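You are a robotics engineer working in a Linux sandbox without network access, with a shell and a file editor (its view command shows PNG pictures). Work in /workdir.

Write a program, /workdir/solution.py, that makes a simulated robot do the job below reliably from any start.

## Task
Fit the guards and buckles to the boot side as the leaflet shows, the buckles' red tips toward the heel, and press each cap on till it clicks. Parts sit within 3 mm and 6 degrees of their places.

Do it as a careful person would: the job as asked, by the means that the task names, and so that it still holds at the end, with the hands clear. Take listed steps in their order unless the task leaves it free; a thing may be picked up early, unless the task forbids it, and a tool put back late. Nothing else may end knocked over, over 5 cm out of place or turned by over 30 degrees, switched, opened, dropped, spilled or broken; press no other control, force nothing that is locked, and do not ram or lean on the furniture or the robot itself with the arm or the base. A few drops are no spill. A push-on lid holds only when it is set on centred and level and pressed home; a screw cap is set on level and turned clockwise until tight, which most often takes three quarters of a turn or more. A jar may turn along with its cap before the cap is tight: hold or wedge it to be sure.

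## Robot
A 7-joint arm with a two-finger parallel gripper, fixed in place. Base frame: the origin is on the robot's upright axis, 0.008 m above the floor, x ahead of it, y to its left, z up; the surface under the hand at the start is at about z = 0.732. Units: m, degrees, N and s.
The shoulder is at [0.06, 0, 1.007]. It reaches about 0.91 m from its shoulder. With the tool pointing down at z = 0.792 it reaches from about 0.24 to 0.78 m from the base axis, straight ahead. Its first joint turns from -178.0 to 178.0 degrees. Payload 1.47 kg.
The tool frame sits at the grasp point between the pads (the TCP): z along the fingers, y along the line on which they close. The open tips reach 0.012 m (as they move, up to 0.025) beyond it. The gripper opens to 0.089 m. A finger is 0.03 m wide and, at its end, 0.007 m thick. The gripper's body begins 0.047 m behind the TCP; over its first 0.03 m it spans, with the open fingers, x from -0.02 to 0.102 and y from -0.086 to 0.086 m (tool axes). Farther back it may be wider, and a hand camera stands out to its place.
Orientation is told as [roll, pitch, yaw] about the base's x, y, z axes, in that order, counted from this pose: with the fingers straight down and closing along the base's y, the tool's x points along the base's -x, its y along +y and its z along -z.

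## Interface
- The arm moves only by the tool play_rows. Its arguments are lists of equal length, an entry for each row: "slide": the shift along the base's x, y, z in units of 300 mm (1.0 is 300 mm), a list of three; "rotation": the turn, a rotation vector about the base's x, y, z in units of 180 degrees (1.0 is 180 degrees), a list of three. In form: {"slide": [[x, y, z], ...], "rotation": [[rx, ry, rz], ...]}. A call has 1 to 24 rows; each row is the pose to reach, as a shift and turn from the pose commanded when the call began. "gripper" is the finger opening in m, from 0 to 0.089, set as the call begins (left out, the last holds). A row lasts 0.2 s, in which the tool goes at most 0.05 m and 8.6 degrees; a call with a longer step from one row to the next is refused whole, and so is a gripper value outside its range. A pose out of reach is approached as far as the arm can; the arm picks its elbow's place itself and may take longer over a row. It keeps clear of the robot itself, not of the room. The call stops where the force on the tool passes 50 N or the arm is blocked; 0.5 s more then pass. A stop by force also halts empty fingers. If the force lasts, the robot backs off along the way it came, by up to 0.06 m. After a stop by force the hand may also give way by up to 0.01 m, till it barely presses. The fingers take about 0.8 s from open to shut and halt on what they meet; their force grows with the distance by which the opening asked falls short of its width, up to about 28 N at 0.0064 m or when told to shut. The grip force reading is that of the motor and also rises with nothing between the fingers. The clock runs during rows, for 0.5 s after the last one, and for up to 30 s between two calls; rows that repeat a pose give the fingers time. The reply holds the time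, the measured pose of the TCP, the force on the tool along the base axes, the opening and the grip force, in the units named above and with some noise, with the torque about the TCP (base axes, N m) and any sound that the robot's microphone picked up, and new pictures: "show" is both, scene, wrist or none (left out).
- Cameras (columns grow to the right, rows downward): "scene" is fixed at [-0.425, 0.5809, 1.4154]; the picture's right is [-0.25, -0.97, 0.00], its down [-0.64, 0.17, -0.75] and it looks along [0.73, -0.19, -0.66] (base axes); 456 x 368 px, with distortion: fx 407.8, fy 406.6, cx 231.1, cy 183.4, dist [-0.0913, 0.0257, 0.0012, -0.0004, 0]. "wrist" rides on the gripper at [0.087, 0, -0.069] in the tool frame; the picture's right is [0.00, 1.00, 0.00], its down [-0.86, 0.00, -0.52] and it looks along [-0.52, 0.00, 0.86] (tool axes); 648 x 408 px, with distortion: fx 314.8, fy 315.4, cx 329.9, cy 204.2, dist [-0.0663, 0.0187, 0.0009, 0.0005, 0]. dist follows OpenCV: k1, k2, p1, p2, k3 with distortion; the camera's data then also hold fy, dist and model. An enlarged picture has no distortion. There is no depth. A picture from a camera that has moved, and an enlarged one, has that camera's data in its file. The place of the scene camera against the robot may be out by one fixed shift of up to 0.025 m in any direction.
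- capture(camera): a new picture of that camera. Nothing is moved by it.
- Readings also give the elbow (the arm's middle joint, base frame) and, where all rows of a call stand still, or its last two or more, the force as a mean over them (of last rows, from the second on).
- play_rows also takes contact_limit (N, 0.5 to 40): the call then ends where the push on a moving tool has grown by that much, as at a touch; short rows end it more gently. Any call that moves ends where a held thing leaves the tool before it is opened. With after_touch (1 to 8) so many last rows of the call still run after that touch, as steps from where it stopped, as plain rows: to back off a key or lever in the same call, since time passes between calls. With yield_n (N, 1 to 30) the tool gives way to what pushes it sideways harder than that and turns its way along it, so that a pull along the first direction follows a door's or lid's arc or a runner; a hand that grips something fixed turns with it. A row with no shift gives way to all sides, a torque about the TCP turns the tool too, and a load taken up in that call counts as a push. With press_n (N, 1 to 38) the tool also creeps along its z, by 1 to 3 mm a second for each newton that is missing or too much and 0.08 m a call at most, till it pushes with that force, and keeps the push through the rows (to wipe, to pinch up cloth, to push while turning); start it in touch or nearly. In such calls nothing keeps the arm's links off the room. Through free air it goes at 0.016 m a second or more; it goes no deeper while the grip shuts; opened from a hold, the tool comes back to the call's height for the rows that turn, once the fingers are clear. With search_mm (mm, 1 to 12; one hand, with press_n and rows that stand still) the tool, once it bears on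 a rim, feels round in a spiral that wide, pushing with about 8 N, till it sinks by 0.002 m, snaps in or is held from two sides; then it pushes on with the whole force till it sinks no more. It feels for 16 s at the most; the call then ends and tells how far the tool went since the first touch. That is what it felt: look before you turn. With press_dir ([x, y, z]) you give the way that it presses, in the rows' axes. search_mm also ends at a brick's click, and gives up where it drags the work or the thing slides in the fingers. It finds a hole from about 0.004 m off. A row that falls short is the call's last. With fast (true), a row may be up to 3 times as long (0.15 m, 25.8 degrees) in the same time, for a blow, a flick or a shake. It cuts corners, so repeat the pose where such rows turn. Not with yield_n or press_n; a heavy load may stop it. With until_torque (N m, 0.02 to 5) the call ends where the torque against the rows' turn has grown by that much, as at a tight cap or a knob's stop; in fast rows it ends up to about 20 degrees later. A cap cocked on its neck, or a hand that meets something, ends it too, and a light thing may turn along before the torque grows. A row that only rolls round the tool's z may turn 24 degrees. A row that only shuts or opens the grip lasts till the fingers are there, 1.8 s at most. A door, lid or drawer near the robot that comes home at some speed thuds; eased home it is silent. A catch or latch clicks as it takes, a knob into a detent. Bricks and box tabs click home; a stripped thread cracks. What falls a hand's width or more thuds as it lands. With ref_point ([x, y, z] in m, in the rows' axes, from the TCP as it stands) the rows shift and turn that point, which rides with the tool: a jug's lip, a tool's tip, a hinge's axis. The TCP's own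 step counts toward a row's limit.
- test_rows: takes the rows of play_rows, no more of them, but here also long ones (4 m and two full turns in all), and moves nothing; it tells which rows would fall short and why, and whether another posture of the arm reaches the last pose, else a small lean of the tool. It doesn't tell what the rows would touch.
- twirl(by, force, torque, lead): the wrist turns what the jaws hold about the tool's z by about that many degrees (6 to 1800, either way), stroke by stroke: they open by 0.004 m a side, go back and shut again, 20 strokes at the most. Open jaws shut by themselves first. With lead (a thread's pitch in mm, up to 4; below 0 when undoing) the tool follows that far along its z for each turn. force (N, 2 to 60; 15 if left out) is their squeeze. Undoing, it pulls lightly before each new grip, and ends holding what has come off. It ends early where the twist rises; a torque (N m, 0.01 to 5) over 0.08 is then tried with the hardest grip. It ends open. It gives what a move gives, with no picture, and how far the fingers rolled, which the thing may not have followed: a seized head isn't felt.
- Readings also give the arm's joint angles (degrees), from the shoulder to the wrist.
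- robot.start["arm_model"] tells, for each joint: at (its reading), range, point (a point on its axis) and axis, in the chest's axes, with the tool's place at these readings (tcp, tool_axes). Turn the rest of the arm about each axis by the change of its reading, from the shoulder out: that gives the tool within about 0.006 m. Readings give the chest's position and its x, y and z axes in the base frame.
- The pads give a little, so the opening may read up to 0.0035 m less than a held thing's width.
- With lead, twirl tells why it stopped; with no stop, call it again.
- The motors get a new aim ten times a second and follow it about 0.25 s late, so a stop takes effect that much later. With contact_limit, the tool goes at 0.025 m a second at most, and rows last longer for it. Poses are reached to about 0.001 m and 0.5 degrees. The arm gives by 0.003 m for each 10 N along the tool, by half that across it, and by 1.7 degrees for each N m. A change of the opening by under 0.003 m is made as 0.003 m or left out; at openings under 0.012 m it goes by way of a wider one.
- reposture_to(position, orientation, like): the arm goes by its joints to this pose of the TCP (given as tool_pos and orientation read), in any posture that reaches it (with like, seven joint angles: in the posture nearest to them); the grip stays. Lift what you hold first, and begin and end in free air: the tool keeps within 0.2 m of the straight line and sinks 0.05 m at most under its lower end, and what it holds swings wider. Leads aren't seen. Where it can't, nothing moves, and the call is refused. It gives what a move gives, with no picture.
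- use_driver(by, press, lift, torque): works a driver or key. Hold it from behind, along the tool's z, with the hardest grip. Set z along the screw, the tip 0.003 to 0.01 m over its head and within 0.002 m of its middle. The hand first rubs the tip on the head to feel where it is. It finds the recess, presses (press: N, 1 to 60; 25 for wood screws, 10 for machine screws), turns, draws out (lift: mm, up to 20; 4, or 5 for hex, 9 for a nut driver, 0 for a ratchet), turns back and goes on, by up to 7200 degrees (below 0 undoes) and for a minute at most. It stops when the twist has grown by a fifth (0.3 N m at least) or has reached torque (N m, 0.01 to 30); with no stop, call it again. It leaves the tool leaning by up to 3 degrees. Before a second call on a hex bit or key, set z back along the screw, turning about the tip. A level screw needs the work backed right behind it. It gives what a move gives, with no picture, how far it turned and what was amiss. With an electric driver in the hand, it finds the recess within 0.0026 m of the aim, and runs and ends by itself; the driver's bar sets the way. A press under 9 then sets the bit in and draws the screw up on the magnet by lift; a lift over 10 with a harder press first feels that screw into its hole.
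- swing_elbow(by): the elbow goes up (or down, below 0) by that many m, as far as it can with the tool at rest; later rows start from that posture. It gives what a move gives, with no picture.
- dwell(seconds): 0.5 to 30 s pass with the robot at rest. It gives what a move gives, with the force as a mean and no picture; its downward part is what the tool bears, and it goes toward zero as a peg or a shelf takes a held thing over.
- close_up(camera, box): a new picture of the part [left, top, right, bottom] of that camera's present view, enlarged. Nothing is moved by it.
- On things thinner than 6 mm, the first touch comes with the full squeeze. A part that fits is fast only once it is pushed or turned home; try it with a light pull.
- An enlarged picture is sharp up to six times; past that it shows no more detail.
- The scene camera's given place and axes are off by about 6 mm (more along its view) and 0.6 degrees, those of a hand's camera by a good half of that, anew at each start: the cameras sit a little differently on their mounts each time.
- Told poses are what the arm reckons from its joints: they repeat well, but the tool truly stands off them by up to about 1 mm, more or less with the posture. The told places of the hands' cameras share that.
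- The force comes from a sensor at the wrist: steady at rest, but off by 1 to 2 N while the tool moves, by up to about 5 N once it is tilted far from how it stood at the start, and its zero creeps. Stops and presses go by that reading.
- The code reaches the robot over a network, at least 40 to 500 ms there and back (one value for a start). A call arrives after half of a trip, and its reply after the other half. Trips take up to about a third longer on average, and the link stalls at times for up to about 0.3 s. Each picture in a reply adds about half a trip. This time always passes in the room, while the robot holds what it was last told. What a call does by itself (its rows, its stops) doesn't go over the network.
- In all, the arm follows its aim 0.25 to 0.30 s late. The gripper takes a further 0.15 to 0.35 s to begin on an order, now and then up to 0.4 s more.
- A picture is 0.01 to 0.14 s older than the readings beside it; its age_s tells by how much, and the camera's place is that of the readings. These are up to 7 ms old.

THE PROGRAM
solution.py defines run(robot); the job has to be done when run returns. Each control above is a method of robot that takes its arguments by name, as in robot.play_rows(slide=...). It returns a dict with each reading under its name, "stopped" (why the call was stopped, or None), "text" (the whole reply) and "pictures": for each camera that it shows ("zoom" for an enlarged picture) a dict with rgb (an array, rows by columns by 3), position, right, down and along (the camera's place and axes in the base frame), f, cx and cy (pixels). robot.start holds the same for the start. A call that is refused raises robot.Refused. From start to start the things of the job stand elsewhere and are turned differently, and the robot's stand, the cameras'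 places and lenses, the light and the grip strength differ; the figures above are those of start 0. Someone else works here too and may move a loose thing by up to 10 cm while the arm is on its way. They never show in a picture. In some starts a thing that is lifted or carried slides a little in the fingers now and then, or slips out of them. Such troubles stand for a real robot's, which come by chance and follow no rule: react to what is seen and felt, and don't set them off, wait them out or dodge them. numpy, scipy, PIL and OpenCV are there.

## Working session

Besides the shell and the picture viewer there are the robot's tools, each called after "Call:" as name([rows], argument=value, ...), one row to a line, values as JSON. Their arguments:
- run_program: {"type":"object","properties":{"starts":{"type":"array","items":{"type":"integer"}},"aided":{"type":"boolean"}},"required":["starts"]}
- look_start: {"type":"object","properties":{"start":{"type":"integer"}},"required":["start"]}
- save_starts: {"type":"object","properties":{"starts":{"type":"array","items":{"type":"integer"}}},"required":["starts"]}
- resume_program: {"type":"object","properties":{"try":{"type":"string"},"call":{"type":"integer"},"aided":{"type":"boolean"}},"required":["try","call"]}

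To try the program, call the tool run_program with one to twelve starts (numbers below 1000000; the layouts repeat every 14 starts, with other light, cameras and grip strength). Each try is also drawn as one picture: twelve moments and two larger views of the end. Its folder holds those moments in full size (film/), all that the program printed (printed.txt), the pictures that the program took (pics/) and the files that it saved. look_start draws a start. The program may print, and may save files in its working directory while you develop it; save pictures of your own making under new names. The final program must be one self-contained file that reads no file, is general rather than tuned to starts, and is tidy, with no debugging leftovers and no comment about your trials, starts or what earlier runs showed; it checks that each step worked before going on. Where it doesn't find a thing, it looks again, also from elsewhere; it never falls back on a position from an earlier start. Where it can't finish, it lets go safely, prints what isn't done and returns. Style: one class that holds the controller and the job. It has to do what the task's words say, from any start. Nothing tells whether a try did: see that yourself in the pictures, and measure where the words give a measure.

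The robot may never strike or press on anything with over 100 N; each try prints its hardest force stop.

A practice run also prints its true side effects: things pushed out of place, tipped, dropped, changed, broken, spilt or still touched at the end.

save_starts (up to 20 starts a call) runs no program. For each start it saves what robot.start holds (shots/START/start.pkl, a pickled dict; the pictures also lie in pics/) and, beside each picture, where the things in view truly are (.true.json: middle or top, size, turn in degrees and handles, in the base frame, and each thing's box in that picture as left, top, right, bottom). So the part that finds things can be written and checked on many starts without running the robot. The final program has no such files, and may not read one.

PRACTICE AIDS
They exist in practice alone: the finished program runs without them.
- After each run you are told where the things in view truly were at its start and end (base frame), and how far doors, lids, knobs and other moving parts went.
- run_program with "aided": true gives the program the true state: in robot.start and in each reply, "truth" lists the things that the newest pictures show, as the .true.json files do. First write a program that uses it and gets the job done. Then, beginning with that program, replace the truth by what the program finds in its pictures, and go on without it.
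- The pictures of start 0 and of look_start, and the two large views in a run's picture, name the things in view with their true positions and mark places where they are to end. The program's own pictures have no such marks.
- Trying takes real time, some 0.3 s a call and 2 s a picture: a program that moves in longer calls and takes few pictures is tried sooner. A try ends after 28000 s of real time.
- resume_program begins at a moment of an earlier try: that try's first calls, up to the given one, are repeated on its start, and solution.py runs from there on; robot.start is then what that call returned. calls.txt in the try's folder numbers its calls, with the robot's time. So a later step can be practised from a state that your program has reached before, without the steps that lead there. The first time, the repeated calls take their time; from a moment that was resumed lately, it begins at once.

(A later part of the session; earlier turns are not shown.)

View /workdir/m.png

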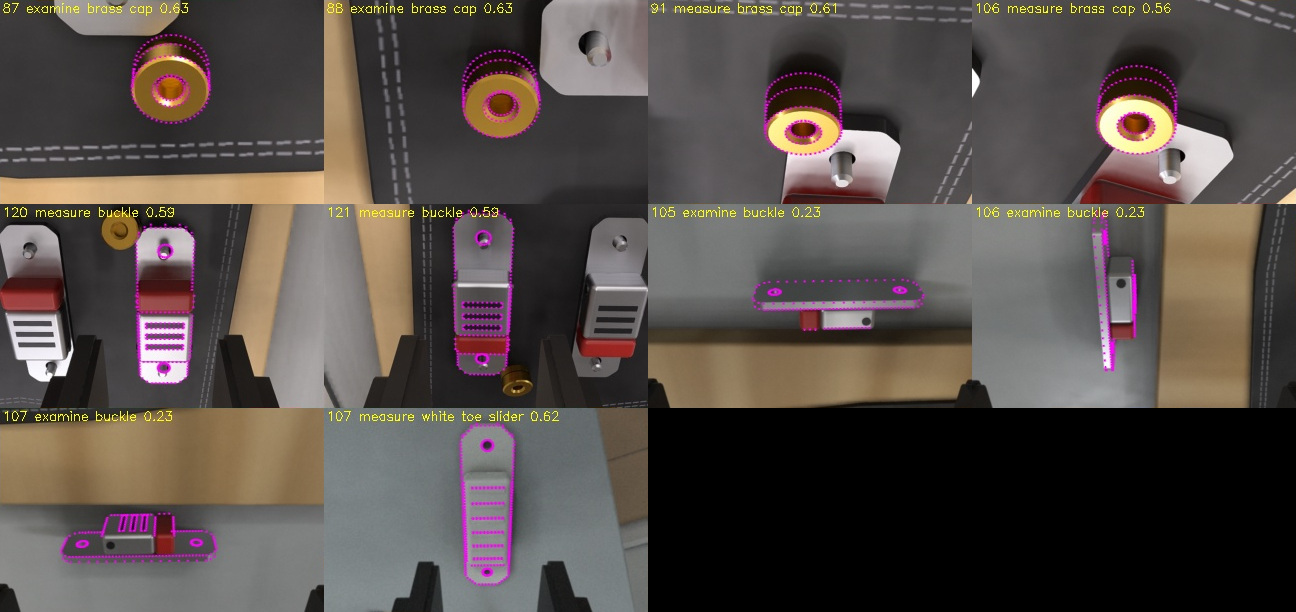

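```bash
cd /workdir && ls && cat build.sh && cat p4_job.py
```

```text
ba.py
build.sh
devbase.py
ed.py
exp_base.py
geo.py
lg.sh
m.png
mont.py
old
p1_geom.py
p2_models.py
p3_vis.py
p4_job.py
p5_dev.py
pA.py
pics
pr.py
resume.sh
runs
sf.py
shapefit.py
shots
solution.py
start0
sum.sh
t.py
t1.py
t2.py
tl.py
tmp
#!/bin/bash
cd /workdir
if [ "$1" = final ]; then cat p1_geom.py p2_models.py p3_vis.py p4_job.py | grep -v '#DEV' > solution.py
else cat p1_geom.py p2_models.py p3_vis.py p4_job.py p5_dev.py > solution.py; fi
python3 -B -c "import solution" && wc -l solution.py
# ---------------------------------------------------------------- the hand
# The hand's frame is the told orientation at the TCP: z up the fingers, the camera toward -x.

SHOULDER = np.array([0.06, 0.0, 1.007])
REACH = 0.638
CRUISE = 62
CORNER = 11.5
LOOKOUTS = [(300, 60, 0, 12), (40, 60, 0, 20), (-190, 60, 180, 12),
            (-300, 60, 180, 12), (150, 40, 180, 20), (170, 20, 0, 20), (400, 60, 0, 8)]


def tip_depth(width):
    """How far the finger tips stand beyond the TCP at this opening."""
    return np.sqrt(55 ** 2 - (width / 2 - 8.9) ** 2) - 29.9


def finger_boxes(width):
    half, tip = width / 2, -tip_depth(width)
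    boxes = [((-20, -42 - half, 28), (20, 42 + half, 75))]
    for side in (-1, 1):
        boxes += [((-15, side * half, tip), (15, side * (half + 7.5), tip + 13)),
                  ((-15, side * half, tip + 13), (15, side * (half + 13), 28))]
    return boxes


def hull(width):
    """Points that fill the fingers, the camera and the gripper's body."""
    boxes = finger_boxes(width) + [((-105, -28, 47), (-20, 28, 120)), ((-55, -55, 70), (55, 55, 250))]
    return np.vstack([grid(np.linspace(*box, 6).T) for box in boxes]) * MM


def azimuth(frame):
    x, y, _ = frame[:3, 3] - SHOULDER
    return np.degrees(np.arctan2(y, x))


def wrist_roll(hand):
    """About how far the wrist's two rolling joints turn in all when the hand has this pose."""
    return wrap(azimuth(hand) - heading(hand) - 180)


def in_reach(hand):
    x, y, z = apply(inv(hand), SHOULDER)
    return np.hypot(z - 0.247, np.hypot(x, y) - 0.076) < REACH


def path(start, end, step, roll=None):
    """Poses from start to end. Given the wrist's roll, the turn keeps within its range."""
    first, last = (np.r_[f[:3, 3], Rotation.from_matrix(f[:3, :3]).as_euler("ZYX", degrees=True)]
                   for f in (start, end))
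    turn = wrap(last[3] - first[3])
    if roll is not None:
        turn += 360 * round((roll + azimuth(end) - azimuth(start) - turn - wrist_roll(end)) / 360)
    last[3] = first[3] + turn
    count = max(norm(last[:3] - first[:3]) / (step * MM), norm(last[3:] - first[3:]) / 8)
    return [pose(row[:3], *row[3:]) for row in np.linspace(first, last, int(count) + 2)[1:]]


# ---------------------------------------------------------------- the job

class BootFitter:
    """Drives the arm and does the job. A step that doesn't work out raises RuntimeError."""

    def __init__(self, robot):
        self.robot, self.reading = robot, robot.start
        self.aim = self.hand
        self.mount_error = LEVEL
        self.told_mount = inv(self.hand) @ make_view(robot.start["pictures"]["wrist"], LEVEL).told
        self.board = self.leaflet = self.tray = self.held = None
        self.seats, self.loose = leaflet_steps(LEVEL), []
        self.clicked = False

    # ------------------------------------------------------------ moving

    @property
    def hand(self):
        return pose(self.reading["tool_pos"], *self.reading["orientation"][::-1])

    @property
    def width(self):
        return self.reading["width"] / MM

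    @property
    def roll(self):
        return sum(self.reading["joint angles"][4::2])

    def play(self, poses, **options):
        """Play one call's rows; tells whether they ran to their end."""
        rows = np.array(poses)
        turns = Rotation.from_matrix(rows[:, :3, :3] @ self.aim[:3, :3].T).as_rotvec()
        self.reading = self.robot.play_rows(slide=((rows[:, :3, 3] - self.aim[:3, 3]) / 0.3).tolist(),
                                            rotation=(turns / np.pi).tolist(), **options)
        self.clicked |= any(word in str(self.reading.get("heard")) for word in ("snap", "click"))
        miss = inv(poses[-1]) @ self.hand
        miss = np.r_[miss[:3, 3] / MM, Rotation.from_matrix(miss[:3, :3]).as_rotvec(degrees=True)]
        arrived = not self.reading["stopped"] and (norm(miss) < 2.5 or "contact_limit" in options)
        if not (arrived or self.reading["stopped"]):
            self.reading = self.robot.dwell(seconds=1)
            print("   dwell", miss, self.reading["joint angles"])  #DEV
        if not arrived or "press_n" in options:
            self.aim = self.hand
        else:
            self.aim = poses[-1] if "contact_limit" in options else poses[-1] @ nudge(0.3 * miss)
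        if self.reading['stopped'] and 'the force on the tool' not in self.reading['stopped'] and 'sank' not in self.reading['stopped']: print('   STOP', self.reading['time_s'], self.reading['stopped'], self.width, self.reading.get('heard'), (inv(self.board) @ self.hand)[:3, 3] / MM)  #DEV
        if self.held and not self.held.kind.soft and self.width < self.held.width - 5:
            name, self.held = self.held.kind.name, None
            raise RuntimeError(f"the {name} slipped out of the fingers")
        return arrived

    def follow(self, poses, **options):
        return all(self.play(poses[k:k + 22], **options) for k in range(0, len(poses), 22))

    def move(self, target, step=30, **options):
        return self.follow(path(self.aim, target, step), **options)

    def grip(self, width):
        self.play([self.aim], gripper=float(np.clip(width * MM, 0, 0.089)))

    def roll_to(self, hand):
        return abs(wrist_roll(hand) - wrist_roll(self.aim))

    def cruising(self, hand):
        """This pose, lifted if need be till the hand and its load pass over all that lies about."""
        return raised(hand, max(0, CRUISE + (self.board[2, 3] - hand[2, 3]) / MM))

    def rise(self):
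        if self.cruising(self.aim)[2, 3] > self.aim[2, 3] + 3 * MM:
            self.move(self.cruising(self.aim), step=15)

    def swing_to(self, target, **options):
        """Make for a pose at the cruising height or above, backing away from the leaflet to turn."""
        self.rise()
        points = hull(max(self.width, options.get("gripper", 0) / MM))
        for _ in range(2):
            for back in (0, 50, 100, 150):
                first, second = (pose(-back * MM * self.board[:3, 1]) @ f for f in (self.aim, target))
                way = path(first, second, 40, self.roll)
                if all(gap(apply(hand, points), s) > 0 for hand in way for s in self.leaflet_solids()):
                    break
            self.follow(path(self.aim, first, 40) + way + path(second, target, 40), **options)
            if norm(self.hand - target) < 0.03 and apart(self.hand, target) < 3:
                return True
        return False

    def unwind(self, always=False):
        """Turns of the hand swing the elbow aside or flip the wrist; if so, put them right."""
        joints = self.reading["joint angles"]
        flipped = abs(joints[4]) > 90 and lean(self.aim) < 25
        if always or flipped or abs(joints[2]) > 65 or joints[1] < -35:
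            hand = self.board @ at(60, 20, 160, yaw=wrap(heading(self.aim) - heading(self.board)))
            self.swing_to(hand)
            joints = self.reading["joint angles"]  #DEV
            like = [azimuth(hand), 10, 0, 120, 0, 50, wrist_roll(hand)]
            with suppress(self.robot.Refused):
                self.reading = self.robot.reposture_to(position=hand[:3, 3].tolist(), like=like,
                                                       orientation=[0, 0, heading(hand)])
                self.aim = self.hand
            print("   elbow", always, joints, self.reading["joint angles"])  #DEV

    def travel(self, target, **options):
        """Go to a pose, in a fresh posture if the arm gets stuck on the way."""
        if not self.swing_to(target, **options):
            self.unwind(always=True)
            if not self.swing_to(target, **options):
                raise RuntimeError("the arm didn't get where it was sent")

    def hover(self, hand, **options):
        """Bring the empty hand as near to a pose as its reach and the leaflet allow."""
        hand, points = hand.copy(), hull(89)
        while not in_reach(hand) or any(gap(apply(hand, points), s) < 5 for s in self.leaflet_solids()):
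            hand[:3, 3] += 0.01 * unit(SHOULDER - hand[:3, 3])
        self.unwind()
        self.swing_to(hand, **options)

    def touch_down(self, target, force=4):
        """Lower the hand slowly to this pose, or till it meets something."""
        return self.move(target, step=1, contact_limit=force)

    # ------------------------------------------------------------ what stands where

    def floor(self, point):
        """The spot under a point, on whatever would bear a thing there."""
        x, y, _ = apply(inv(self.board), point) / MM
        level = TABLE
        if cv2.pointPolygonTest(np.float32(BOOT_CORNERS), (x, y), False) > 0:
            level = 0
        elif gap(np.array([x, y, WOOD - 1]) * MM, (np.eye(4), WOOD_BOX)) < 0:
            level = WOOD
        elif self.tray is not None and (abs(apply(inv(self.tray), point) / MM) < TRAY.size)[:2].all():
            level = TRAY_FLOOR
        return self.board @ at(x, y, level)

    def leaflet_solids(self):
        return [] if self.leaflet is None else [(self.leaflet @ LEAFLET_LEAN, LEAFLET_BOX)]

    def fitted(self):
        return [seat for seat in self.seats if seat.done]

    def obstacles(self, thing):
        """The solids that the hand must keep off as it takes a thing, its own flange among them."""
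        posts = [(seat.frame, ((-2.5, -2.5, -20), (2.5, 2.5, seat.post)))
                 for seat in self.seats if seat.kind.snaps]
        return ([(self.board, WOOD_BOX)] + posts + self.leaflet_solids() + solids_of([thing])[1:]
                + [(self.tray, box) for box in TRAY_RIM if self.tray is not None]
                + solids_of(other for other in self.fitted() + self.loose if other is not thing))

    def is_known(self, kind, point):
        alike = [thing for thing in self.fitted() + self.loose if thing.kind is kind]
        return any(gap(point, solid) < 1.5 for solid in solids_of(alike))

    def lacking(self, kind):
        wanted = sum(seat.kind is kind and not seat.done for seat in self.seats)
        return wanted > sum(thing.kind is kind for thing in self.loose)

    # ------------------------------------------------------------ looking

    def as_view(self, picture):
        view = make_view(picture, self.mount_error)
        view.blinds += [(self.hand, box) for box in finger_boxes(self.width - 2)]
        return view

    def look(self):
        return self.as_view(self.robot.capture(camera="wrist")["pictures"]["wrist"])

    def zoom(self, frame, size):
        """An enlarged picture of what lies within size (mm, along each axis) of a pose."""
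        whole = self.robot.start["pictures"]["wrist"]
        full = np.array(np.shape(whole["rgb"])[1::-1])
        camera = self.hand @ self.told_mount @ self.mount_error
        corners = apply(inv(camera) @ frame, grid(np.outer(size, (-MM, MM))))
        pixels = cv2.projectPoints(corners, np.zeros(3), np.zeros(3), lens_of(whole),
                                   np.array(whole.get("dist", np.zeros(5)), float))[0][:, 0]
        half = full * np.clip((np.ptp(pixels, axis=0) / full).max(), 1 / 6, 0.9) / 2
        middle = np.clip((pixels.min(0) + pixels.max(0)) / 2, half, full - half)
        box = [int(edge) for edge in (*(middle - half), *(middle + half))]
        return self.as_view(self.robot.close_up(camera="wrist", box=box)["pictures"]["zoom"])

    def look_from(self, x, y, yaw, pitch, height=350, **options):
        """Take a picture with the camera at this place over the board."""
        camera = self.board @ at(x, y, height, yaw=yaw, pitch=pitch)
        self.hover(camera @ pose(-self.told_mount[:3, 3]), **options)
        return self.look()

    def measure(self, kind, frame, span, blinds=()):
        """The pose of a thing that should lie like this, give or take a level shift; or None."""
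        view = self.zoom(frame @ kind.core, (*np.add(kind.size[:2], span / 2 + 2), 9))
        view.blinds += blinds
        seeds = [pose(frame[:3, 3], yaw) @ pose(-frame[:3, 3]) @ frame for yaw in (0, -4, 4)]
        slack = (span, span, 0), (2, 2, 0.3, 0.5, 0.5, 2)
        found, merit = locate([view], kind, seeds, *slack)
        flipped = locate([view], kind, [frame @ at(z=9.5, roll=180)], *slack)[1] if kind.snaps else 0
        trace(self, "measure", view, kind, found, frame, flipped, merit)  #DEV
        as_thought = lean(inv(frame) @ found) < 3 and abs(found - frame)[2, 3] < 2.5 * MM
        return found if merit > max(0.36, flipped) and as_thought else None

    def examine(self, kind, point):
        """The pose of a thing near this point, however it lies, seen from three sides; or None."""
        spot, views = raised(self.floor(point), 10), []
        for yaw in (0, -90, 180)[::1 if wrist_roll(self.aim) < 0 else -1]:
            self.hover(self.cruising(spot @ at(z=60, yaw=yaw)), gripper=0.089)
            views.append(self.zoom(spot, (1.25 * kind.size[0] + 3,) * 2 + (10,)))
        found, merit = locate_fallen(views, kind, spot[:3, 3])
        for view in views: trace(self, "examine", view, kind, found, spot, 0, merit)  #DEV
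        return found if merit > 0.3 else None

    def measure_held(self):
        """Bring the pose of the held thing in the hand up to date."""
        kind, frame = self.held.kind, self.held.frame
        core = (frame @ kind.core)[:3, 3]
        seeds = [self.hand @ pose(core, pitch=pitch) @ pose(-core) @ frame
                 for pitch in sorted(range(-24, 25, 6), key=abs)]
        view = self.zoom(seeds[0] @ kind.core, (*np.add(kind.size[:2], 6), 11))
        found, merit = locate([view], squashed(kind, self.width) if kind.soft else kind, seeds,
                              (8, 1, 6), (2, 2, 2, 2, 2, 1 if kind.period else 0.01), self.hand)
        trace(self, "held", view, kind, found, seeds[0], 0, merit)  #DEV
        if merit < 0.27:
            raise RuntimeError(f"the {kind.name} isn't seen in the fingers")
        self.held.frame = inv(self.hand) @ found

    def find_boot(self):
        """Look down from high up, to one side and the other, till the boot's outline shows."""
        self.move(raised(self.aim, max(0, 1100 - self.aim[2, 3] / MM)), gripper=0.089)
        for bearing in azimuth(self.aim) + np.array([0, -25, 25, -50, 50, -80, 80]):
            hand = pose([*SHOULDER[:2], 1.12], bearing) @ at(480, yaw=180, pitch=12)
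            self.follow(path(self.aim, hand, 40, self.roll) + [hand])
            view = self.look()
            spots = [on_level(view, pixel, 0.76) for pixel in blobs(view, *BOOT.cues[0], 0.47)]
< truncated lines 325-382 >
...3]):
                    found, score = sweep([view], kind, turned(seed, kind), (span, span, 0), cell, seed)[0]
                    trace(self, "sight", view, kind, found, seed, 0, score)  #DEV
                    if score > 0.35:
                        found, _ = refine([view], kind, found, (2, 2, 0.1, 0.1, 0.1, 3), (2 * cell, cell))
                    yield found, score

    def note(self, kind, frame):
        if frame is not None and not self.is_known(kind, (frame @ kind.core)[:3, 3]):
            self.loose.append(SimpleNamespace(kind=kind, frame=frame))

    def survey(self):
        """Find the tray and all that is still to be fitted, from more places if need be.

        While something is missing, the likeliest doubtful spots get a closer look as well.
        """
        self.loose, self.tray = [], None
        mishap, doubts, examined = self.hand, [], []
        for count, lookout in enumerate(LOOKOUTS, 1):
            view = self.look_from(*lookout, gripper=0.089 if count <= 3 else 0.0)
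            view.blinds += self.leaflet_solids()
            if self.tray is None:
                self.tray = next((frame for frame, score in self.sightings(view, TRAY) if score > 0.35), None)
            for kind in filter(self.lacking, PARTS):
                for rough, score in self.sightings(view, kind):
                    doubts.append((apart(rough, mishap) / 1500 - score, kind, raised(rough, 7)[:3, 3]))
                    if score > 0.35:
                        self.note(kind, self.measure(kind, rough, 3))
                    if not self.lacking(kind):
                        break
            for _, kind, point in sorted(doubts, key=lambda doubt: doubt[0]):
                fresh = all(other is not kind or norm(point - spot) > kind.size[0] * MM / 2
                            for other, spot in examined)
                if len(examined) < 2 * count - 4 and fresh and self.lacking(kind) and not self.is_known(kind, point):
                    examined.append((kind, point))
                    self.note(kind, self.examine(kind, point))
            if not any(map(self.lacking, PARTS)):
                break
        print("survey", self.reading["time_s"], len(self.loose), [k.name for k in PARTS if self.lacking(k)])  #DEV

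    # ------------------------------------------------------------ taking

    def grasps(self, kind, frame):
        """Ways to take a thing that lies like this, each with a cost.

        Cheapest are those that let it be fitted at once or, if it has toppled, be stood up.
        """
        core = (frame @ kind.core)[:3, 3]
        styles = [(0, kind.offset), (0, CORNER), (0, -CORNER), (-20, 0)]
        styles += [(pitch, 13 * min(pitch / 25, 1)) for pitch in range(-25, 51, 5) if pitch]
        for turn in range(0, 360, 90 if kind.period else 15):
            lengthwise = bool(kind.period and turn % 180)
            width = kind.grips[lengthwise]
            jaws = (frame @ pose(yaw=turn))[:3, 1]
            if abs(jaws[2]) > (0.5 if kind.period else 0.2):
                continue
            for (pitch, over), shallow in product(styles, (0, 2.5)):
                sine = np.sin(np.radians(pitch))
                depth = (5 if kind.period else 3.6) - shallow - 15 * abs(sine) + over * sine
                hand = pose(core - depth * MM * UP, np.degrees(np.arctan2(-jaws[0], jaws[1])), pitch)
                hand = hand @ at(-over, 0, tip_depth(width - 2))
                if lean(frame) < 45:
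                    handy = over == kind.offset and not lengthwise
                elif lean(frame) < 135:
                    handy = over == CORNER and hand[:3, 0] @ frame[:3, 2] < 0.3
                else:
                    handy = (pitch, over) == (-20, 0)
                roll = abs(wrist_roll(hand))
                cost = (40 * (not handy) + 0.5 * abs(pitch) + 10 * shallow + 200 * jaws[2] ** 2
                        + max(0, roll - 125) + self.roll_to(hand) / 90)
                if roll < 160 and in_reach(hand):
                    for play in (14, 7, 4):
                        yield SimpleNamespace(hand=hand, turn=turn * bool(kind.period), width=width,
                                              opening=width + play, cost=cost + 90 / play)

    def best_grasp(self, thing):
        best, solids = None, self.obstacles(thing)
        solids = [solid for solid in solids if gap(thing.frame[:3, 3], solid) < 200]
        for grasp in sorted(self.grasps(thing.kind, thing.frame), key=lambda g: g.cost):
            if best and grasp.cost > best.cost:
                break
            points = apply(grasp.hand, hull(grasp.opening))
            gaps = np.array([gap(points, solid) for solid in solids] + [5])
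            grasp.cost += 4 * (np.maximum(3.5 - gaps, 0) ** 2).sum()
            if gaps.min() > 0.3 and (not best or grasp.cost < best.cost):
                best = grasp
        if not best:
            raise RuntimeError(f"the fingers can't get at the {thing.kind.name}")
        return best

    def approach(self, thing):
        """Bring the open hand over a thing; gives the grasp that it is ready for."""
        self.unwind()
        grasp = self.best_grasp(thing)
        print("pick", thing.kind.name, self.reading["time_s"], Rotation.from_matrix((inv(self.board) @ grasp.hand)[:3, :3]).as_euler("ZYX", degrees=True).round(), (inv(grasp.hand) @ thing.frame @ thing.kind.core)[:3, 3] / MM, grasp.opening, round(grasp.cost, 1))  #DEV
        self.travel(self.cruising(raised(grasp.hand, 30)), gripper=grasp.opening * MM)
        return grasp

    def pick(self, thing):
        """Take a loose thing, after a last look at it."""
        kind, grasp = thing.kind, self.approach(thing)
        frame = self.measure(kind, thing.frame, 8)
        if frame is None or apart(frame, thing.frame) > 3:
            frame = self.examine(kind, (thing.frame if frame is None else frame)[:3, 3])
            if frame is None:
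                raise RuntimeError(f"the {kind.name} isn't where it was")
            thing.frame = frame
            grasp = self.approach(thing)
        hand = pose(frame[:3, 3], heading(frame @ inv(thing.frame))) @ pose(-thing.frame[:3, 3]) @ grasp.hand
        self.move(raised(hand, 26))
        self.move(hand, step=5, contact_limit=6)
        print("   down", (inv(hand) @ self.hand)[:3, 3] / MM, self.reading["joint angles"], str(self.reading["stopped"])[:17])  #DEV
        if norm((self.hand - hand)[:3, 3]) > 3 * MM:
            raise RuntimeError(f"the fingers didn't get down to the {kind.name}")
        self.grip(grasp.width - 9)
        print("   width", round(self.width, 1), self.reading["force"])  #DEV
        if not (kind.soft or abs(self.width - grasp.width) < 4.5):
            self.grip(grasp.opening)
            raise RuntimeError(f"the fingers missed the {kind.name}")
        core = inv(self.hand) @ frame @ kind.core
        core = pose(core[:3, 3] * [1, 0, 1], pitch=pitch_of(core)) @ pose(yaw=-grasp.turn)
        self.held = SimpleNamespace(kind=kind, width=grasp.width, frame=core @ inv(kind.core))
        self.loose = [other for other in self.loose if other is not thing]
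        self.rise()

    def let_go(self, play=8):
        width, self.held = self.held.width, None
        self.grip(width + play)

    def put_down(self):
        """Set the held thing on a free spot of the bare wood, as upright as the hand can turn it."""
        def hand_for_it():
            core = held.frame @ held.kind.core
            needed = wrap(-pitch_of(core) - 30) + 30
            turn = dict(yaw=-90, pitch=np.clip(needed, -25, 60)) if needed > -50 else {}
            return spot @ at(z=2, **turn) @ pose(-core[:3, 3])

        held = self.held
        spots = [self.board @ at(x, y, WOOD) for x, y in ((140, 100), (160, 45), (140, 150))]
        spot = max(spots, key=lambda s: min([90] + [apart(s, t.frame) for t in self.loose]))
        self.travel(self.cruising(raised(hand_for_it(), 40)))
        with suppress(RuntimeError):
            self.measure_held()
        hand = hand_for_it()
        self.move(raised(hand, 30))
        if self.move(raised(hand, 16), step=5, contact_limit=6):
            self.touch_down(hand)
        print("   put", (inv(spot) @ self.hand @ held.frame @ held.kind.core)[:3, 3] / MM, round(lean(self.hand @ held.frame)), round(lean(self.hand)), self.reading["force"], self.reading["joint angles"])  #DEV
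        self.let_go(20)
        self.swing_to(self.cruising(upright(self.aim)))
        self.loose.append(SimpleNamespace(kind=held.kind, frame=pose(spot[:3, 3], heading(hand @ held.frame))))
        return self.loose[-1]

    # ------------------------------------------------------------ fitting

    def held_well(self):
        """Whether the held thing stands straight, and a cap far enough forward to clear its part."""
        kind, frame = self.held.kind, self.held.frame
        return lean(frame) < 6 and abs(frame[0, 0]) > 0.9 and (kind is not CAP or frame[0, 3] > 4.8 * MM)

    def carry_to(self, seat):
        """Bring the held thing over its seat; gives its pose there, as the camera sees the board."""
        places = [seat.frame @ pose(yaw=yaw) for yaw in ((0,) if seat.kind is BUCKLE else (0, 180))]
        if seat.kind is CAP:
            places = [place for place in places if (inv(place) @ seat.base.frame)[0, 3] > 0]
        place = min(places, key=lambda place: self.roll_to(place @ inv(self.held.frame)))
        self.travel(self.cruising(raised(place @ inv(self.held.frame), seat.post + 12)))
        self.measure_held()
        return self.board_from_here() @ inv(self.board) @ place

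    def set_on(self, seat, place):
        """Lower the held thing onto its posts, feeling for them if it lands on top."""
        rest = 1.3 if seat.kind.snaps else 0

        def height():
            return (inv(place) @ self.hand @ self.held.frame)[2, 3] / MM - rest

        hand = place @ inv(self.held.frame)
        self.move(raised(hand, seat.post + 4))
        self.touch_down(raised(hand, rest - 0.5))
        print("   in", (inv(place) @ self.hand @ self.held.frame)[:3, 3] / MM, self.reading["force"], self.reading["joint angles"], str(self.reading["stopped"])[:40])  #DEV
        if height() > 1.2:
            self.play([self.aim] * 3, press_n=4, search_mm=4, press_dir=[0, 0, -1])
            print("   search", (inv(place) @ self.hand @ self.held.frame)[:3, 3] / MM, self.reading["force"], str(self.reading["stopped"])[18:50])  #DEV
        self.measure_held()
        print("   seated", (inv(place) @ self.hand @ self.held.frame)[:3, 3] / MM)  #DEV
        return height() < 2 and apart(self.hand @ self.held.frame, place) < 2

    def press_home(self, kind, place):
        """Press on a cap's top with the shut fingers, harder and harder till it clicks.

        The arm gives outward as it is pushed up, so the stroke leans inward to keep the push straight.
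        """
        top = place @ at(-kind.offset, 0, kind.size[2] + tip_depth(0))
        stroke = MM * (0.4 * unit((SHOULDER - top[:3, 3]) * [1, 1, 0]) - UP)
        self.move(raised(self.aim, (top[2, 3] - self.aim[2, 3]) / MM + 6))
        self.grip(0)
        self.move(raised(top, 4))
        self.touch_down(top, 15)
        for depth in range(8, 40, 4):
            self.move(pose(depth * stroke) @ top, step=2.5, contact_limit=30)
            print("   press", (inv(top) @ self.hand)[:3, 3] / MM, self.reading["force"], str(self.reading["stopped"])[:17], self.reading.get("heard"))  #DEV
            if self.clicked or self.reading["force"][2] > 38:
                break
        self.follow([self.aim] + path(self.aim, top, 6) + path(top, raised(top, 8), 6))

    def is_seated(self, seat):
        """Whether a picture, from the toe's side or the heel's, shows the thing down on its seat."""
        place = seat.frame
        above = solids_of(other for other in self.fitted() if other.base is seat)
        hands = [self.cruising(place @ at(z=50, yaw=yaw)) for yaw in (0, 180)]
        for hand in sorted(hands, key=self.roll_to):
            self.travel(hand, gripper=(seat.kind.grips[0] + 14) * MM)
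            frame = self.measure(seat.kind, place, 2.5, above)
            if frame is not None and apart(frame, place) < 2.5 and abs(heading(inv(place) @ frame)) < 5:
                return True
        return False

    def fill(self, seat):
        """Fetch what belongs on a seat, and fit it."""
        kind = seat.kind
        if seat.base and not self.is_seated(seat.base):
            seat.base.done = False
            raise RuntimeError(f"the {seat.base.kind.name} has left its seat")
        things = [thing for thing in self.loose if thing.kind is kind]
        if not things:
            raise RuntimeError(f"no {kind.name} was found")
        self.pick(min(things, key=lambda thing: apart(thing.frame, self.board)))
        self.clicked = False
        for _ in range(6):
            place = self.carry_to(seat) if self.held_well() else None
            if not self.held_well():
                self.pick(self.put_down())
            elif self.set_on(seat, place):
                break
        else:
            raise RuntimeError(f"the {kind.name} wouldn't go onto its post")
        self.let_go()
        if kind.snaps:
            self.press_home(kind, place)
        seat.done, seat.clicked = self.is_seated(seat), self.clicked
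        if not seat.done:
            raise RuntimeError(f"the {kind.name} isn't on its seat")

    def assemble(self):
        """Fill the seats in order; after a mishap, free the hand and take stock afresh."""
        while seat := next((seat for seat in self.seats if not seat.done), None):
            try:
                self.fill(seat)
            except RuntimeError as trouble:
                seat.mishaps += 1
                if seat.mishaps > 4:
                    raise
                print(f"{trouble}; looking again")
                self.free_hand()
                self.survey()

    def free_hand(self):
        """Put down what is held: on the bare wood or, failing that, right where the hand is."""
        with suppress(RuntimeError):
            if self.held:
                self.put_down()
        with suppress(RuntimeError):
            if self.held:
                self.move(raised(self.aim, -200), step=5, contact_limit=4)
                self.let_go()

    def work(self):
        try:
            self.find_boot()
            self.calibrate()
            self.find_leaflet()
            self.survey()
            self.assemble()
        except (RuntimeError, self.robot.Refused) as trouble:
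            print(f"stopping: {trouble}")
            self.free_hand()
        self.move(raised(self.aim, 60))
        for seat in self.seats:
            if not seat.done:
                print(f"not done: {seat.name}")
            elif seat.kind.snaps and not seat.clicked:
                print(f"pressed, but no click was heard: {seat.name}")


def run(robot):
    BootFitter(robot).work()
```

```bash
cd /workdir && cat p1_geom.py p2_models.py
```

```text
"""Fit the guards, buckles and caps to the boot side, in the leaflet's order.

Things are found by fitting edge models to the hand camera's pictures.
Poses are 4x4 matrices in metres; the shapes of things are given in millimetres.
A solid is a pair: a pose and a box (two opposite corners, mm).
"""
from contextlib import suppress
from itertools import product
from types import SimpleNamespace

import cv2
import numpy as np
from scipy.spatial.transform import Rotation

MM = 0.001
UP = np.array([0.0, 0.0, 1.0])
LEVEL = np.eye(4)
inv, norm = np.linalg.inv, np.linalg.norm


# ---------------------------------------------------------------- poses

def pose(place=(0, 0, 0), yaw=0.0, pitch=0.0, roll=0.0):
    matrix = np.eye(4)
    matrix[:3, :3] = Rotation.from_euler("xyz", [roll, pitch, yaw], degrees=True).as_matrix()
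    matrix[:3, 3] = place
    return matrix


def nudge(change):
    """The pose for a shift (mm) and a rotation vector (degrees), six numbers in all."""
    matrix = np.eye(4)
    matrix[:3, :3] = cv2.Rodrigues(np.radians(np.asarray(change[3:6], float)))[0]
    matrix[:3, 3] = np.multiply(change[:3], MM)
    return matrix


def at(x=0.0, y=0.0, z=0.0, **turn):
    """A pose whose place is given in millimetres."""
    return pose(np.multiply([x, y, z], MM), **turn)


def raised(frame, millimetres):
    return at(z=millimetres) @ frame


def apply(frame, points):
    return np.asarray(points, float) @ frame[:3, :3].T + frame[:3, 3]


def unit(vectors):
    return vectors / (norm(vectors, axis=-1, keepdims=True) + 1e-12)


def grid(ticks):
    return np.stack(np.meshgrid(*ticks), -1).reshape(-1, len(ticks))


def wrap(angle):
    return (angle + 180) % 360 - 180


def heading(frame):
    return np.degrees(np.arctan2(frame[1, 0] - frame[0, 1], frame[0, 0] + frame[1, 1]))


def lean(frame):
    return np.degrees(np.arccos(np.clip(frame[2, 2], -1, 1)))


def pitch_of(frame):
    return np.degrees(np.arctan2(frame[0, 2], frame[2, 2]))


def upright(frame):
    return pose(frame[:3, 3], heading(frame))


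def apart(first, second):
    """The level distance (mm) between two poses."""
    return norm(first[:2, 3] - second[:2, 3]) / MM


def gap(points, solid):
    """The least distance (mm) from the points to a solid; below zero where they enter it."""
    frame, box = solid
    beyond = np.abs(apply(inv(frame), points) / MM - np.mean(box, 0)) - np.ptp(box, axis=0) / 2
    return (norm(np.maximum(beyond, 0), axis=-1) + np.minimum(beyond.max(-1), 0)).min()


# ---------------------------------------------------------------- edge models
# An edge sample is a row: point, tangent, outward normal, rounding, shows, shade.
# shows: when it can be seen, by whether the thing's top and the wall beside it face the camera.
# shade: +1 if the picture gets lighter along the normal, -1 if darker, 0 if either.

TOP, UNDER, WALL = 0b1100, 0b0011, 0b1010
RIM, FOOT, SKYLINE = TOP | WALL, UNDER | WALL, TOP ^ WALL


def samples(points, tangents, shows=TOP, rounding=0.0, shade=0):
    tangents = np.broadcast_to(unit(tangents), points.shape)
    extra = np.tile([rounding * MM, shows, shade], (len(points), 1))
    return np.hstack([points * MM, tangents, np.cross(tangents, UP), extra])


def line(start, end, z, spacing=1.5, trim=0.5, **style):
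    start, end = np.array([*start, z], float), np.array([*end, z], float)
    length = norm(end - start)
    along = np.linspace(trim, length - trim, max(2, round((length - 2 * trim) / spacing)))
    return samples(start + np.outer(along / length, end - start), end - start, **style)


def outline(corners, z, **style):
    """The sides of a polygon whose corners run anticlockwise."""
    return np.vstack([line(a, b, z, **style) for a, b in zip(corners, np.roll(corners, -1, 0))])


def circle(radius, z, x=0, count=48, **style):
    angles = (np.arange(count) + 0.5) * 2 * np.pi / count
    spokes = np.column_stack([np.cos(angles), np.sin(angles), np.zeros(count)])
    return samples([x, 0, z] + radius * spokes, np.cross(UP, spokes), **style)


def flanks(radius, top):
    """The two straight sides of an upright cylinder, wherever it is seen from."""
    return np.array([[0, 0, z * MM, *UP, 0.8 * side, 0.6 * side, 0, radius * MM, TOP | UNDER, 0]
                     for z in np.linspace(0.7, top - 0.7, 9) for side in (-1, 1)])


def rectangle(x0, x1, half_width):
    return [(x0, -half_width), (x1, -half_width), (x1, half_width), (x0, half_width)]


def flange(x, y, cut, hole):
    """A 3 mm plate, reaching x and y each way, with cut corners and a hole near each end."""
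    half = [(x - cut, -y), (x, cut - y), (x, y - cut), (x - cut, y)]
    corners = np.vstack([half, np.negative(half)])
    return np.vstack([outline(corners, 3, trim=1.3, shows=RIM),
                      outline(corners, 0, spacing=4, trim=1.3, shows=FOOT),
                      *(circle(2.55, z, end, count=24, shows=shows)
                        for end in (-hole, hole) for z, shows in ((3, TOP), (0, UNDER)))])


def ribs(places, half_width, foot, top):
    return np.vstack([outline(rectangle(x - 1.14, x + 1.14, half_width), z,
                              trim=1, shows=TOP & WALL, shade=shade)
                      for x in places for z, shade in ((top, -1), (foot, 1))])


def block(x0, x1, half_width, top, rounding):
    """The skyline of a block with rounded edges."""
    core = rectangle(x0 + rounding, x1 - rounding, half_width - rounding)
    return outline(core, top - rounding, rounding=rounding, shows=SKYLINE)


# ---------------------------------------------------------------- the things
# The board's frame: the foot of the ankle post, x toward the toe, y up the shaft.

def shape(name, edges, size, cues=(), period=0, grips=(), hides=(), snaps=False, offset=0, soft=False):
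    """A kind of thing.

    size: half its length, half its width, its height. period: the turn that repeats it (0: round).
    cues: patches that give it away, each as colour weights, width and least contrast.
    grips: its width in the jaws, crosswise and lengthwise. hides: boxes that hide its own edges.
    offset: how far from the fingers' middle it is held. soft: it squashes in them.
    """
    x, y, z = size
    boxes, core = [((-x, -y, 0), (x, y, z))], at(z=5)
    if len(grips) == 2:
        across, along = np.divide(grips, 2)
        boxes, core = [((-along, -across, 0), (along, across, z)), ((-x, -y, 0), (x, y, 3))], at(z=9)
        hides = [((0.8 - along, 0.6 - across, 1), (along - 0.8, across - 0.6, z - 2.2)),
                 ((6 - x, 0.5 - y, 0.5), (x - 6, y - 0.5, 2.5))]
    return SimpleNamespace(name=name, edges=np.vstack(edges), size=size, boxes=boxes, core=core,
                           cues=cues, period=period, grips=grips, hides=hides,
                           snaps=snaps, offset=offset, soft=soft)


def solids_of(things):
    return [(thing.frame, box) for thing in things for box in thing.kind.boxes]


def squashed(kind, width):
    """A soft thing as it looks between jaws that stand this far apart."""
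    edges = kind.edges.copy()
    edges[:, [1, 4]] *= width / kind.grips[0]
    return SimpleNamespace(**{**vars(kind), "edges": edges})


def cap(name, radius, tint, contrast, offset):
    edges = [circle(radius - 0.46, 7.46, shows=SKYLINE & TOP, rounding=0.46),
             circle(radius, 7.53, shows=WALL), circle(radius, 4.25, shows=WALL),
             circle(radius, 0, shows=FOOT), flanks(radius, 7.5),
             circle(3.05, -0.3, count=24, shows=UNDER), circle(2.3, 0.5, count=24, shows=UNDER)]
    dome = 0.55 * radius
    return shape(name, edges, (radius, radius, 10), [(tint, 2 * radius, contrast)], grips=(2 * radius,),
                 hides=[((-dome, -dome, 1), (dome, dome, 9))], snaps=True, offset=offset)


def leaflet_edges():
    """The sheet's border, its lowest row of panels and the two dark pictures in them."""
    flat = np.vstack([outline([(-207, 4), (204, 4), (204, 95), (-207, 95)], 0, spacing=14, trim=4),
                      outline([(64, 12), (134, 12), (134, 81), (64, 81)], 0, spacing=7, trim=4),
                      outline([(-151, 23), (-70, 12), (-54, 76), (-137, 88)], 0, spacing=7, trim=4)])
    return [np.hstack([*(apply(LEAFLET_LEAN, flat[:, k:k + 3]) for k in (0, 3, 6)), flat[:, 9:]])]


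TABLE, WOOD, TRAY_FLOOR = -18, -3, -14
WOOD_BOX = ((-107, -109, TABLE), (219, 218, WOOD))
BOOT_CORNERS = [(-83, -89), (192, -89), (199, -57), (167, -30), (97, -2), (59, 38),
                (52, 98), (67, 190), (-78, 198), (-75, 128), (-61, 38), (-87, -32)]
TRAY_RIM = [box for s in (-1, 1) for box in (((91 * s, -72, 0), (97 * s, 72, 8.5)),
                                             ((-97, 66 * s, 0), (97, 72 * s, 8.5)))]
LEAFLET_LEAN = pose(roll=60.5)
LEAFLET_BOX = ((-218, -10, -150), (218, 305, 8))
RED, GOLD, GREEN, BLUE = (1, -2, 1), (0, 1, -1), (-0.6, 1, -0.4), (-1, 0, 1)
DARK, GREY, WHITE = (-1, 0, 0), (-0.5, 0, 1), (0.3, 0.3, 0.4)

BOOT = shape("boot side",
             [outline(BOOT_CORNERS, z, spacing=4, trim=13, shows=shows, shade=1)
              for z, shows in ((-0.8, SKYLINE), (-2.7, WALL))],
             (199, 198, 0), [(DARK, 140, 0.3)], period=360)
LEAFLET = shape("leaflet", leaflet_edges(), (210, 146, 258))
TRAY = shape("tray",
             [outline(rectangle(-97, 97, 72), z, spacing=4, trim=12, shows=shows)
              for z, shows in ((8.5, SKYLINE), (0, WALL))],
             (97, 72, 8.5), [(GREEN, 150, 0.1)], period=180)
SLIDER = shape("white toe slider",
               [flange(46.05, 12.05, 6.05, 37), block(-24.9, 24.9, 10.9, 13.1, 2.1),
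                ribs(range(-20, 21, 8), 8, 13.35, 14.3)],
               (46, 12, 14.3), [(WHITE, 26, 0.03)], period=180, grips=(22, 50))
GUARD = shape("blue heel guard",
              [flange(36.05, 15.05, 6.05, 27), block(-14.8, 14.8, 13.95, 13.35, 2.85),
               ribs((-10, 0, 10), 11, 13.4, 14.4)],
              (36, 15, 14.4), [(BLUE, 32, 0.25)], period=180, grips=(28, 30))
BUCKLE = shape("buckle",
               [flange(37, 10.5, 4, 28), block(-8, 16, 10.2, 13.9, 1.5), block(-16.9, -8, 10.4, 14.2, 1.5),
                *(outline(rectangle(x - 1.09, x + 1.09, 7.1), 14.76, trim=0.4, shade=1) for x in (-3, 2, 7))],
               (37, 10.5, 14.8), [(RED, 12, 0.25)], period=360, grips=(20.5, 33))
PAD = shape("yellow ankle pad",
            [circle(25.95, 7.5, count=90, shows=RIM), circle(25.95, 0.5, count=90, shows=FOOT),
             circle(2.53, 7.5, count=24, shade=1)],
            (26, 26, 8), [(GOLD, 52, 0.2)], grips=(52,), soft=True)
DISC = shape("grey ankle disc",
             [circle(27.95, 6.54, count=90, shows=RIM), circle(27.95, 0, count=90, shows=FOOT),
              circle(2.54, 10.07, count=24, shade=1)],
             (28, 28, 10), [(DARK, 5, 0.1), (GREY, 56, 0.2)], grips=(56,))
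CAP = cap("brass cap", 6.5, GOLD, 0.2, offset=8)
RED_CAP = cap("red cap", 10, RED, 0.25, offset=0)
PARTS = (GUARD, PAD, CAP, RED_CAP, BUCKLE, SLIDER, DISC)


def leaflet_steps(board):
    """The seats in the leaflet's order: what goes where, over how high a post, and on what."""
    def seat(kind, x, y, z=0.0, post=8.5, base=None):
        return SimpleNamespace(kind=kind, frame=board @ at(x, y, z), post=post - z, base=base,
                               name=f"the {kind.name} at ({x}, {y}) mm from the ankle",
                               done=False, clicked=False, mishaps=0)

    def with_caps(parts):
        seats = [seat(kind, x, y) for kind, x, y, _ in parts]
        return seats + [seat(CAP, x + end, y, 4, base=base)
                        for base, (_, x, y, hole) in zip(seats, parts) for end in (-hole, hole)]

    pad = seat(PAD, 0, 0, post=23.1)
    disc = seat(DISC, 0, 0, 8, 23.1, pad)
    return (with_caps([(SLIDER, 132, -65, 37), (GUARD, -35, -64, 27)])
            + with_caps([(BUCKLE, -6, y, 28) for y in (165, 117, 69)])
            + [pad, disc, seat(RED_CAP, 0, 0, 18.5, 23.1, disc)])
```

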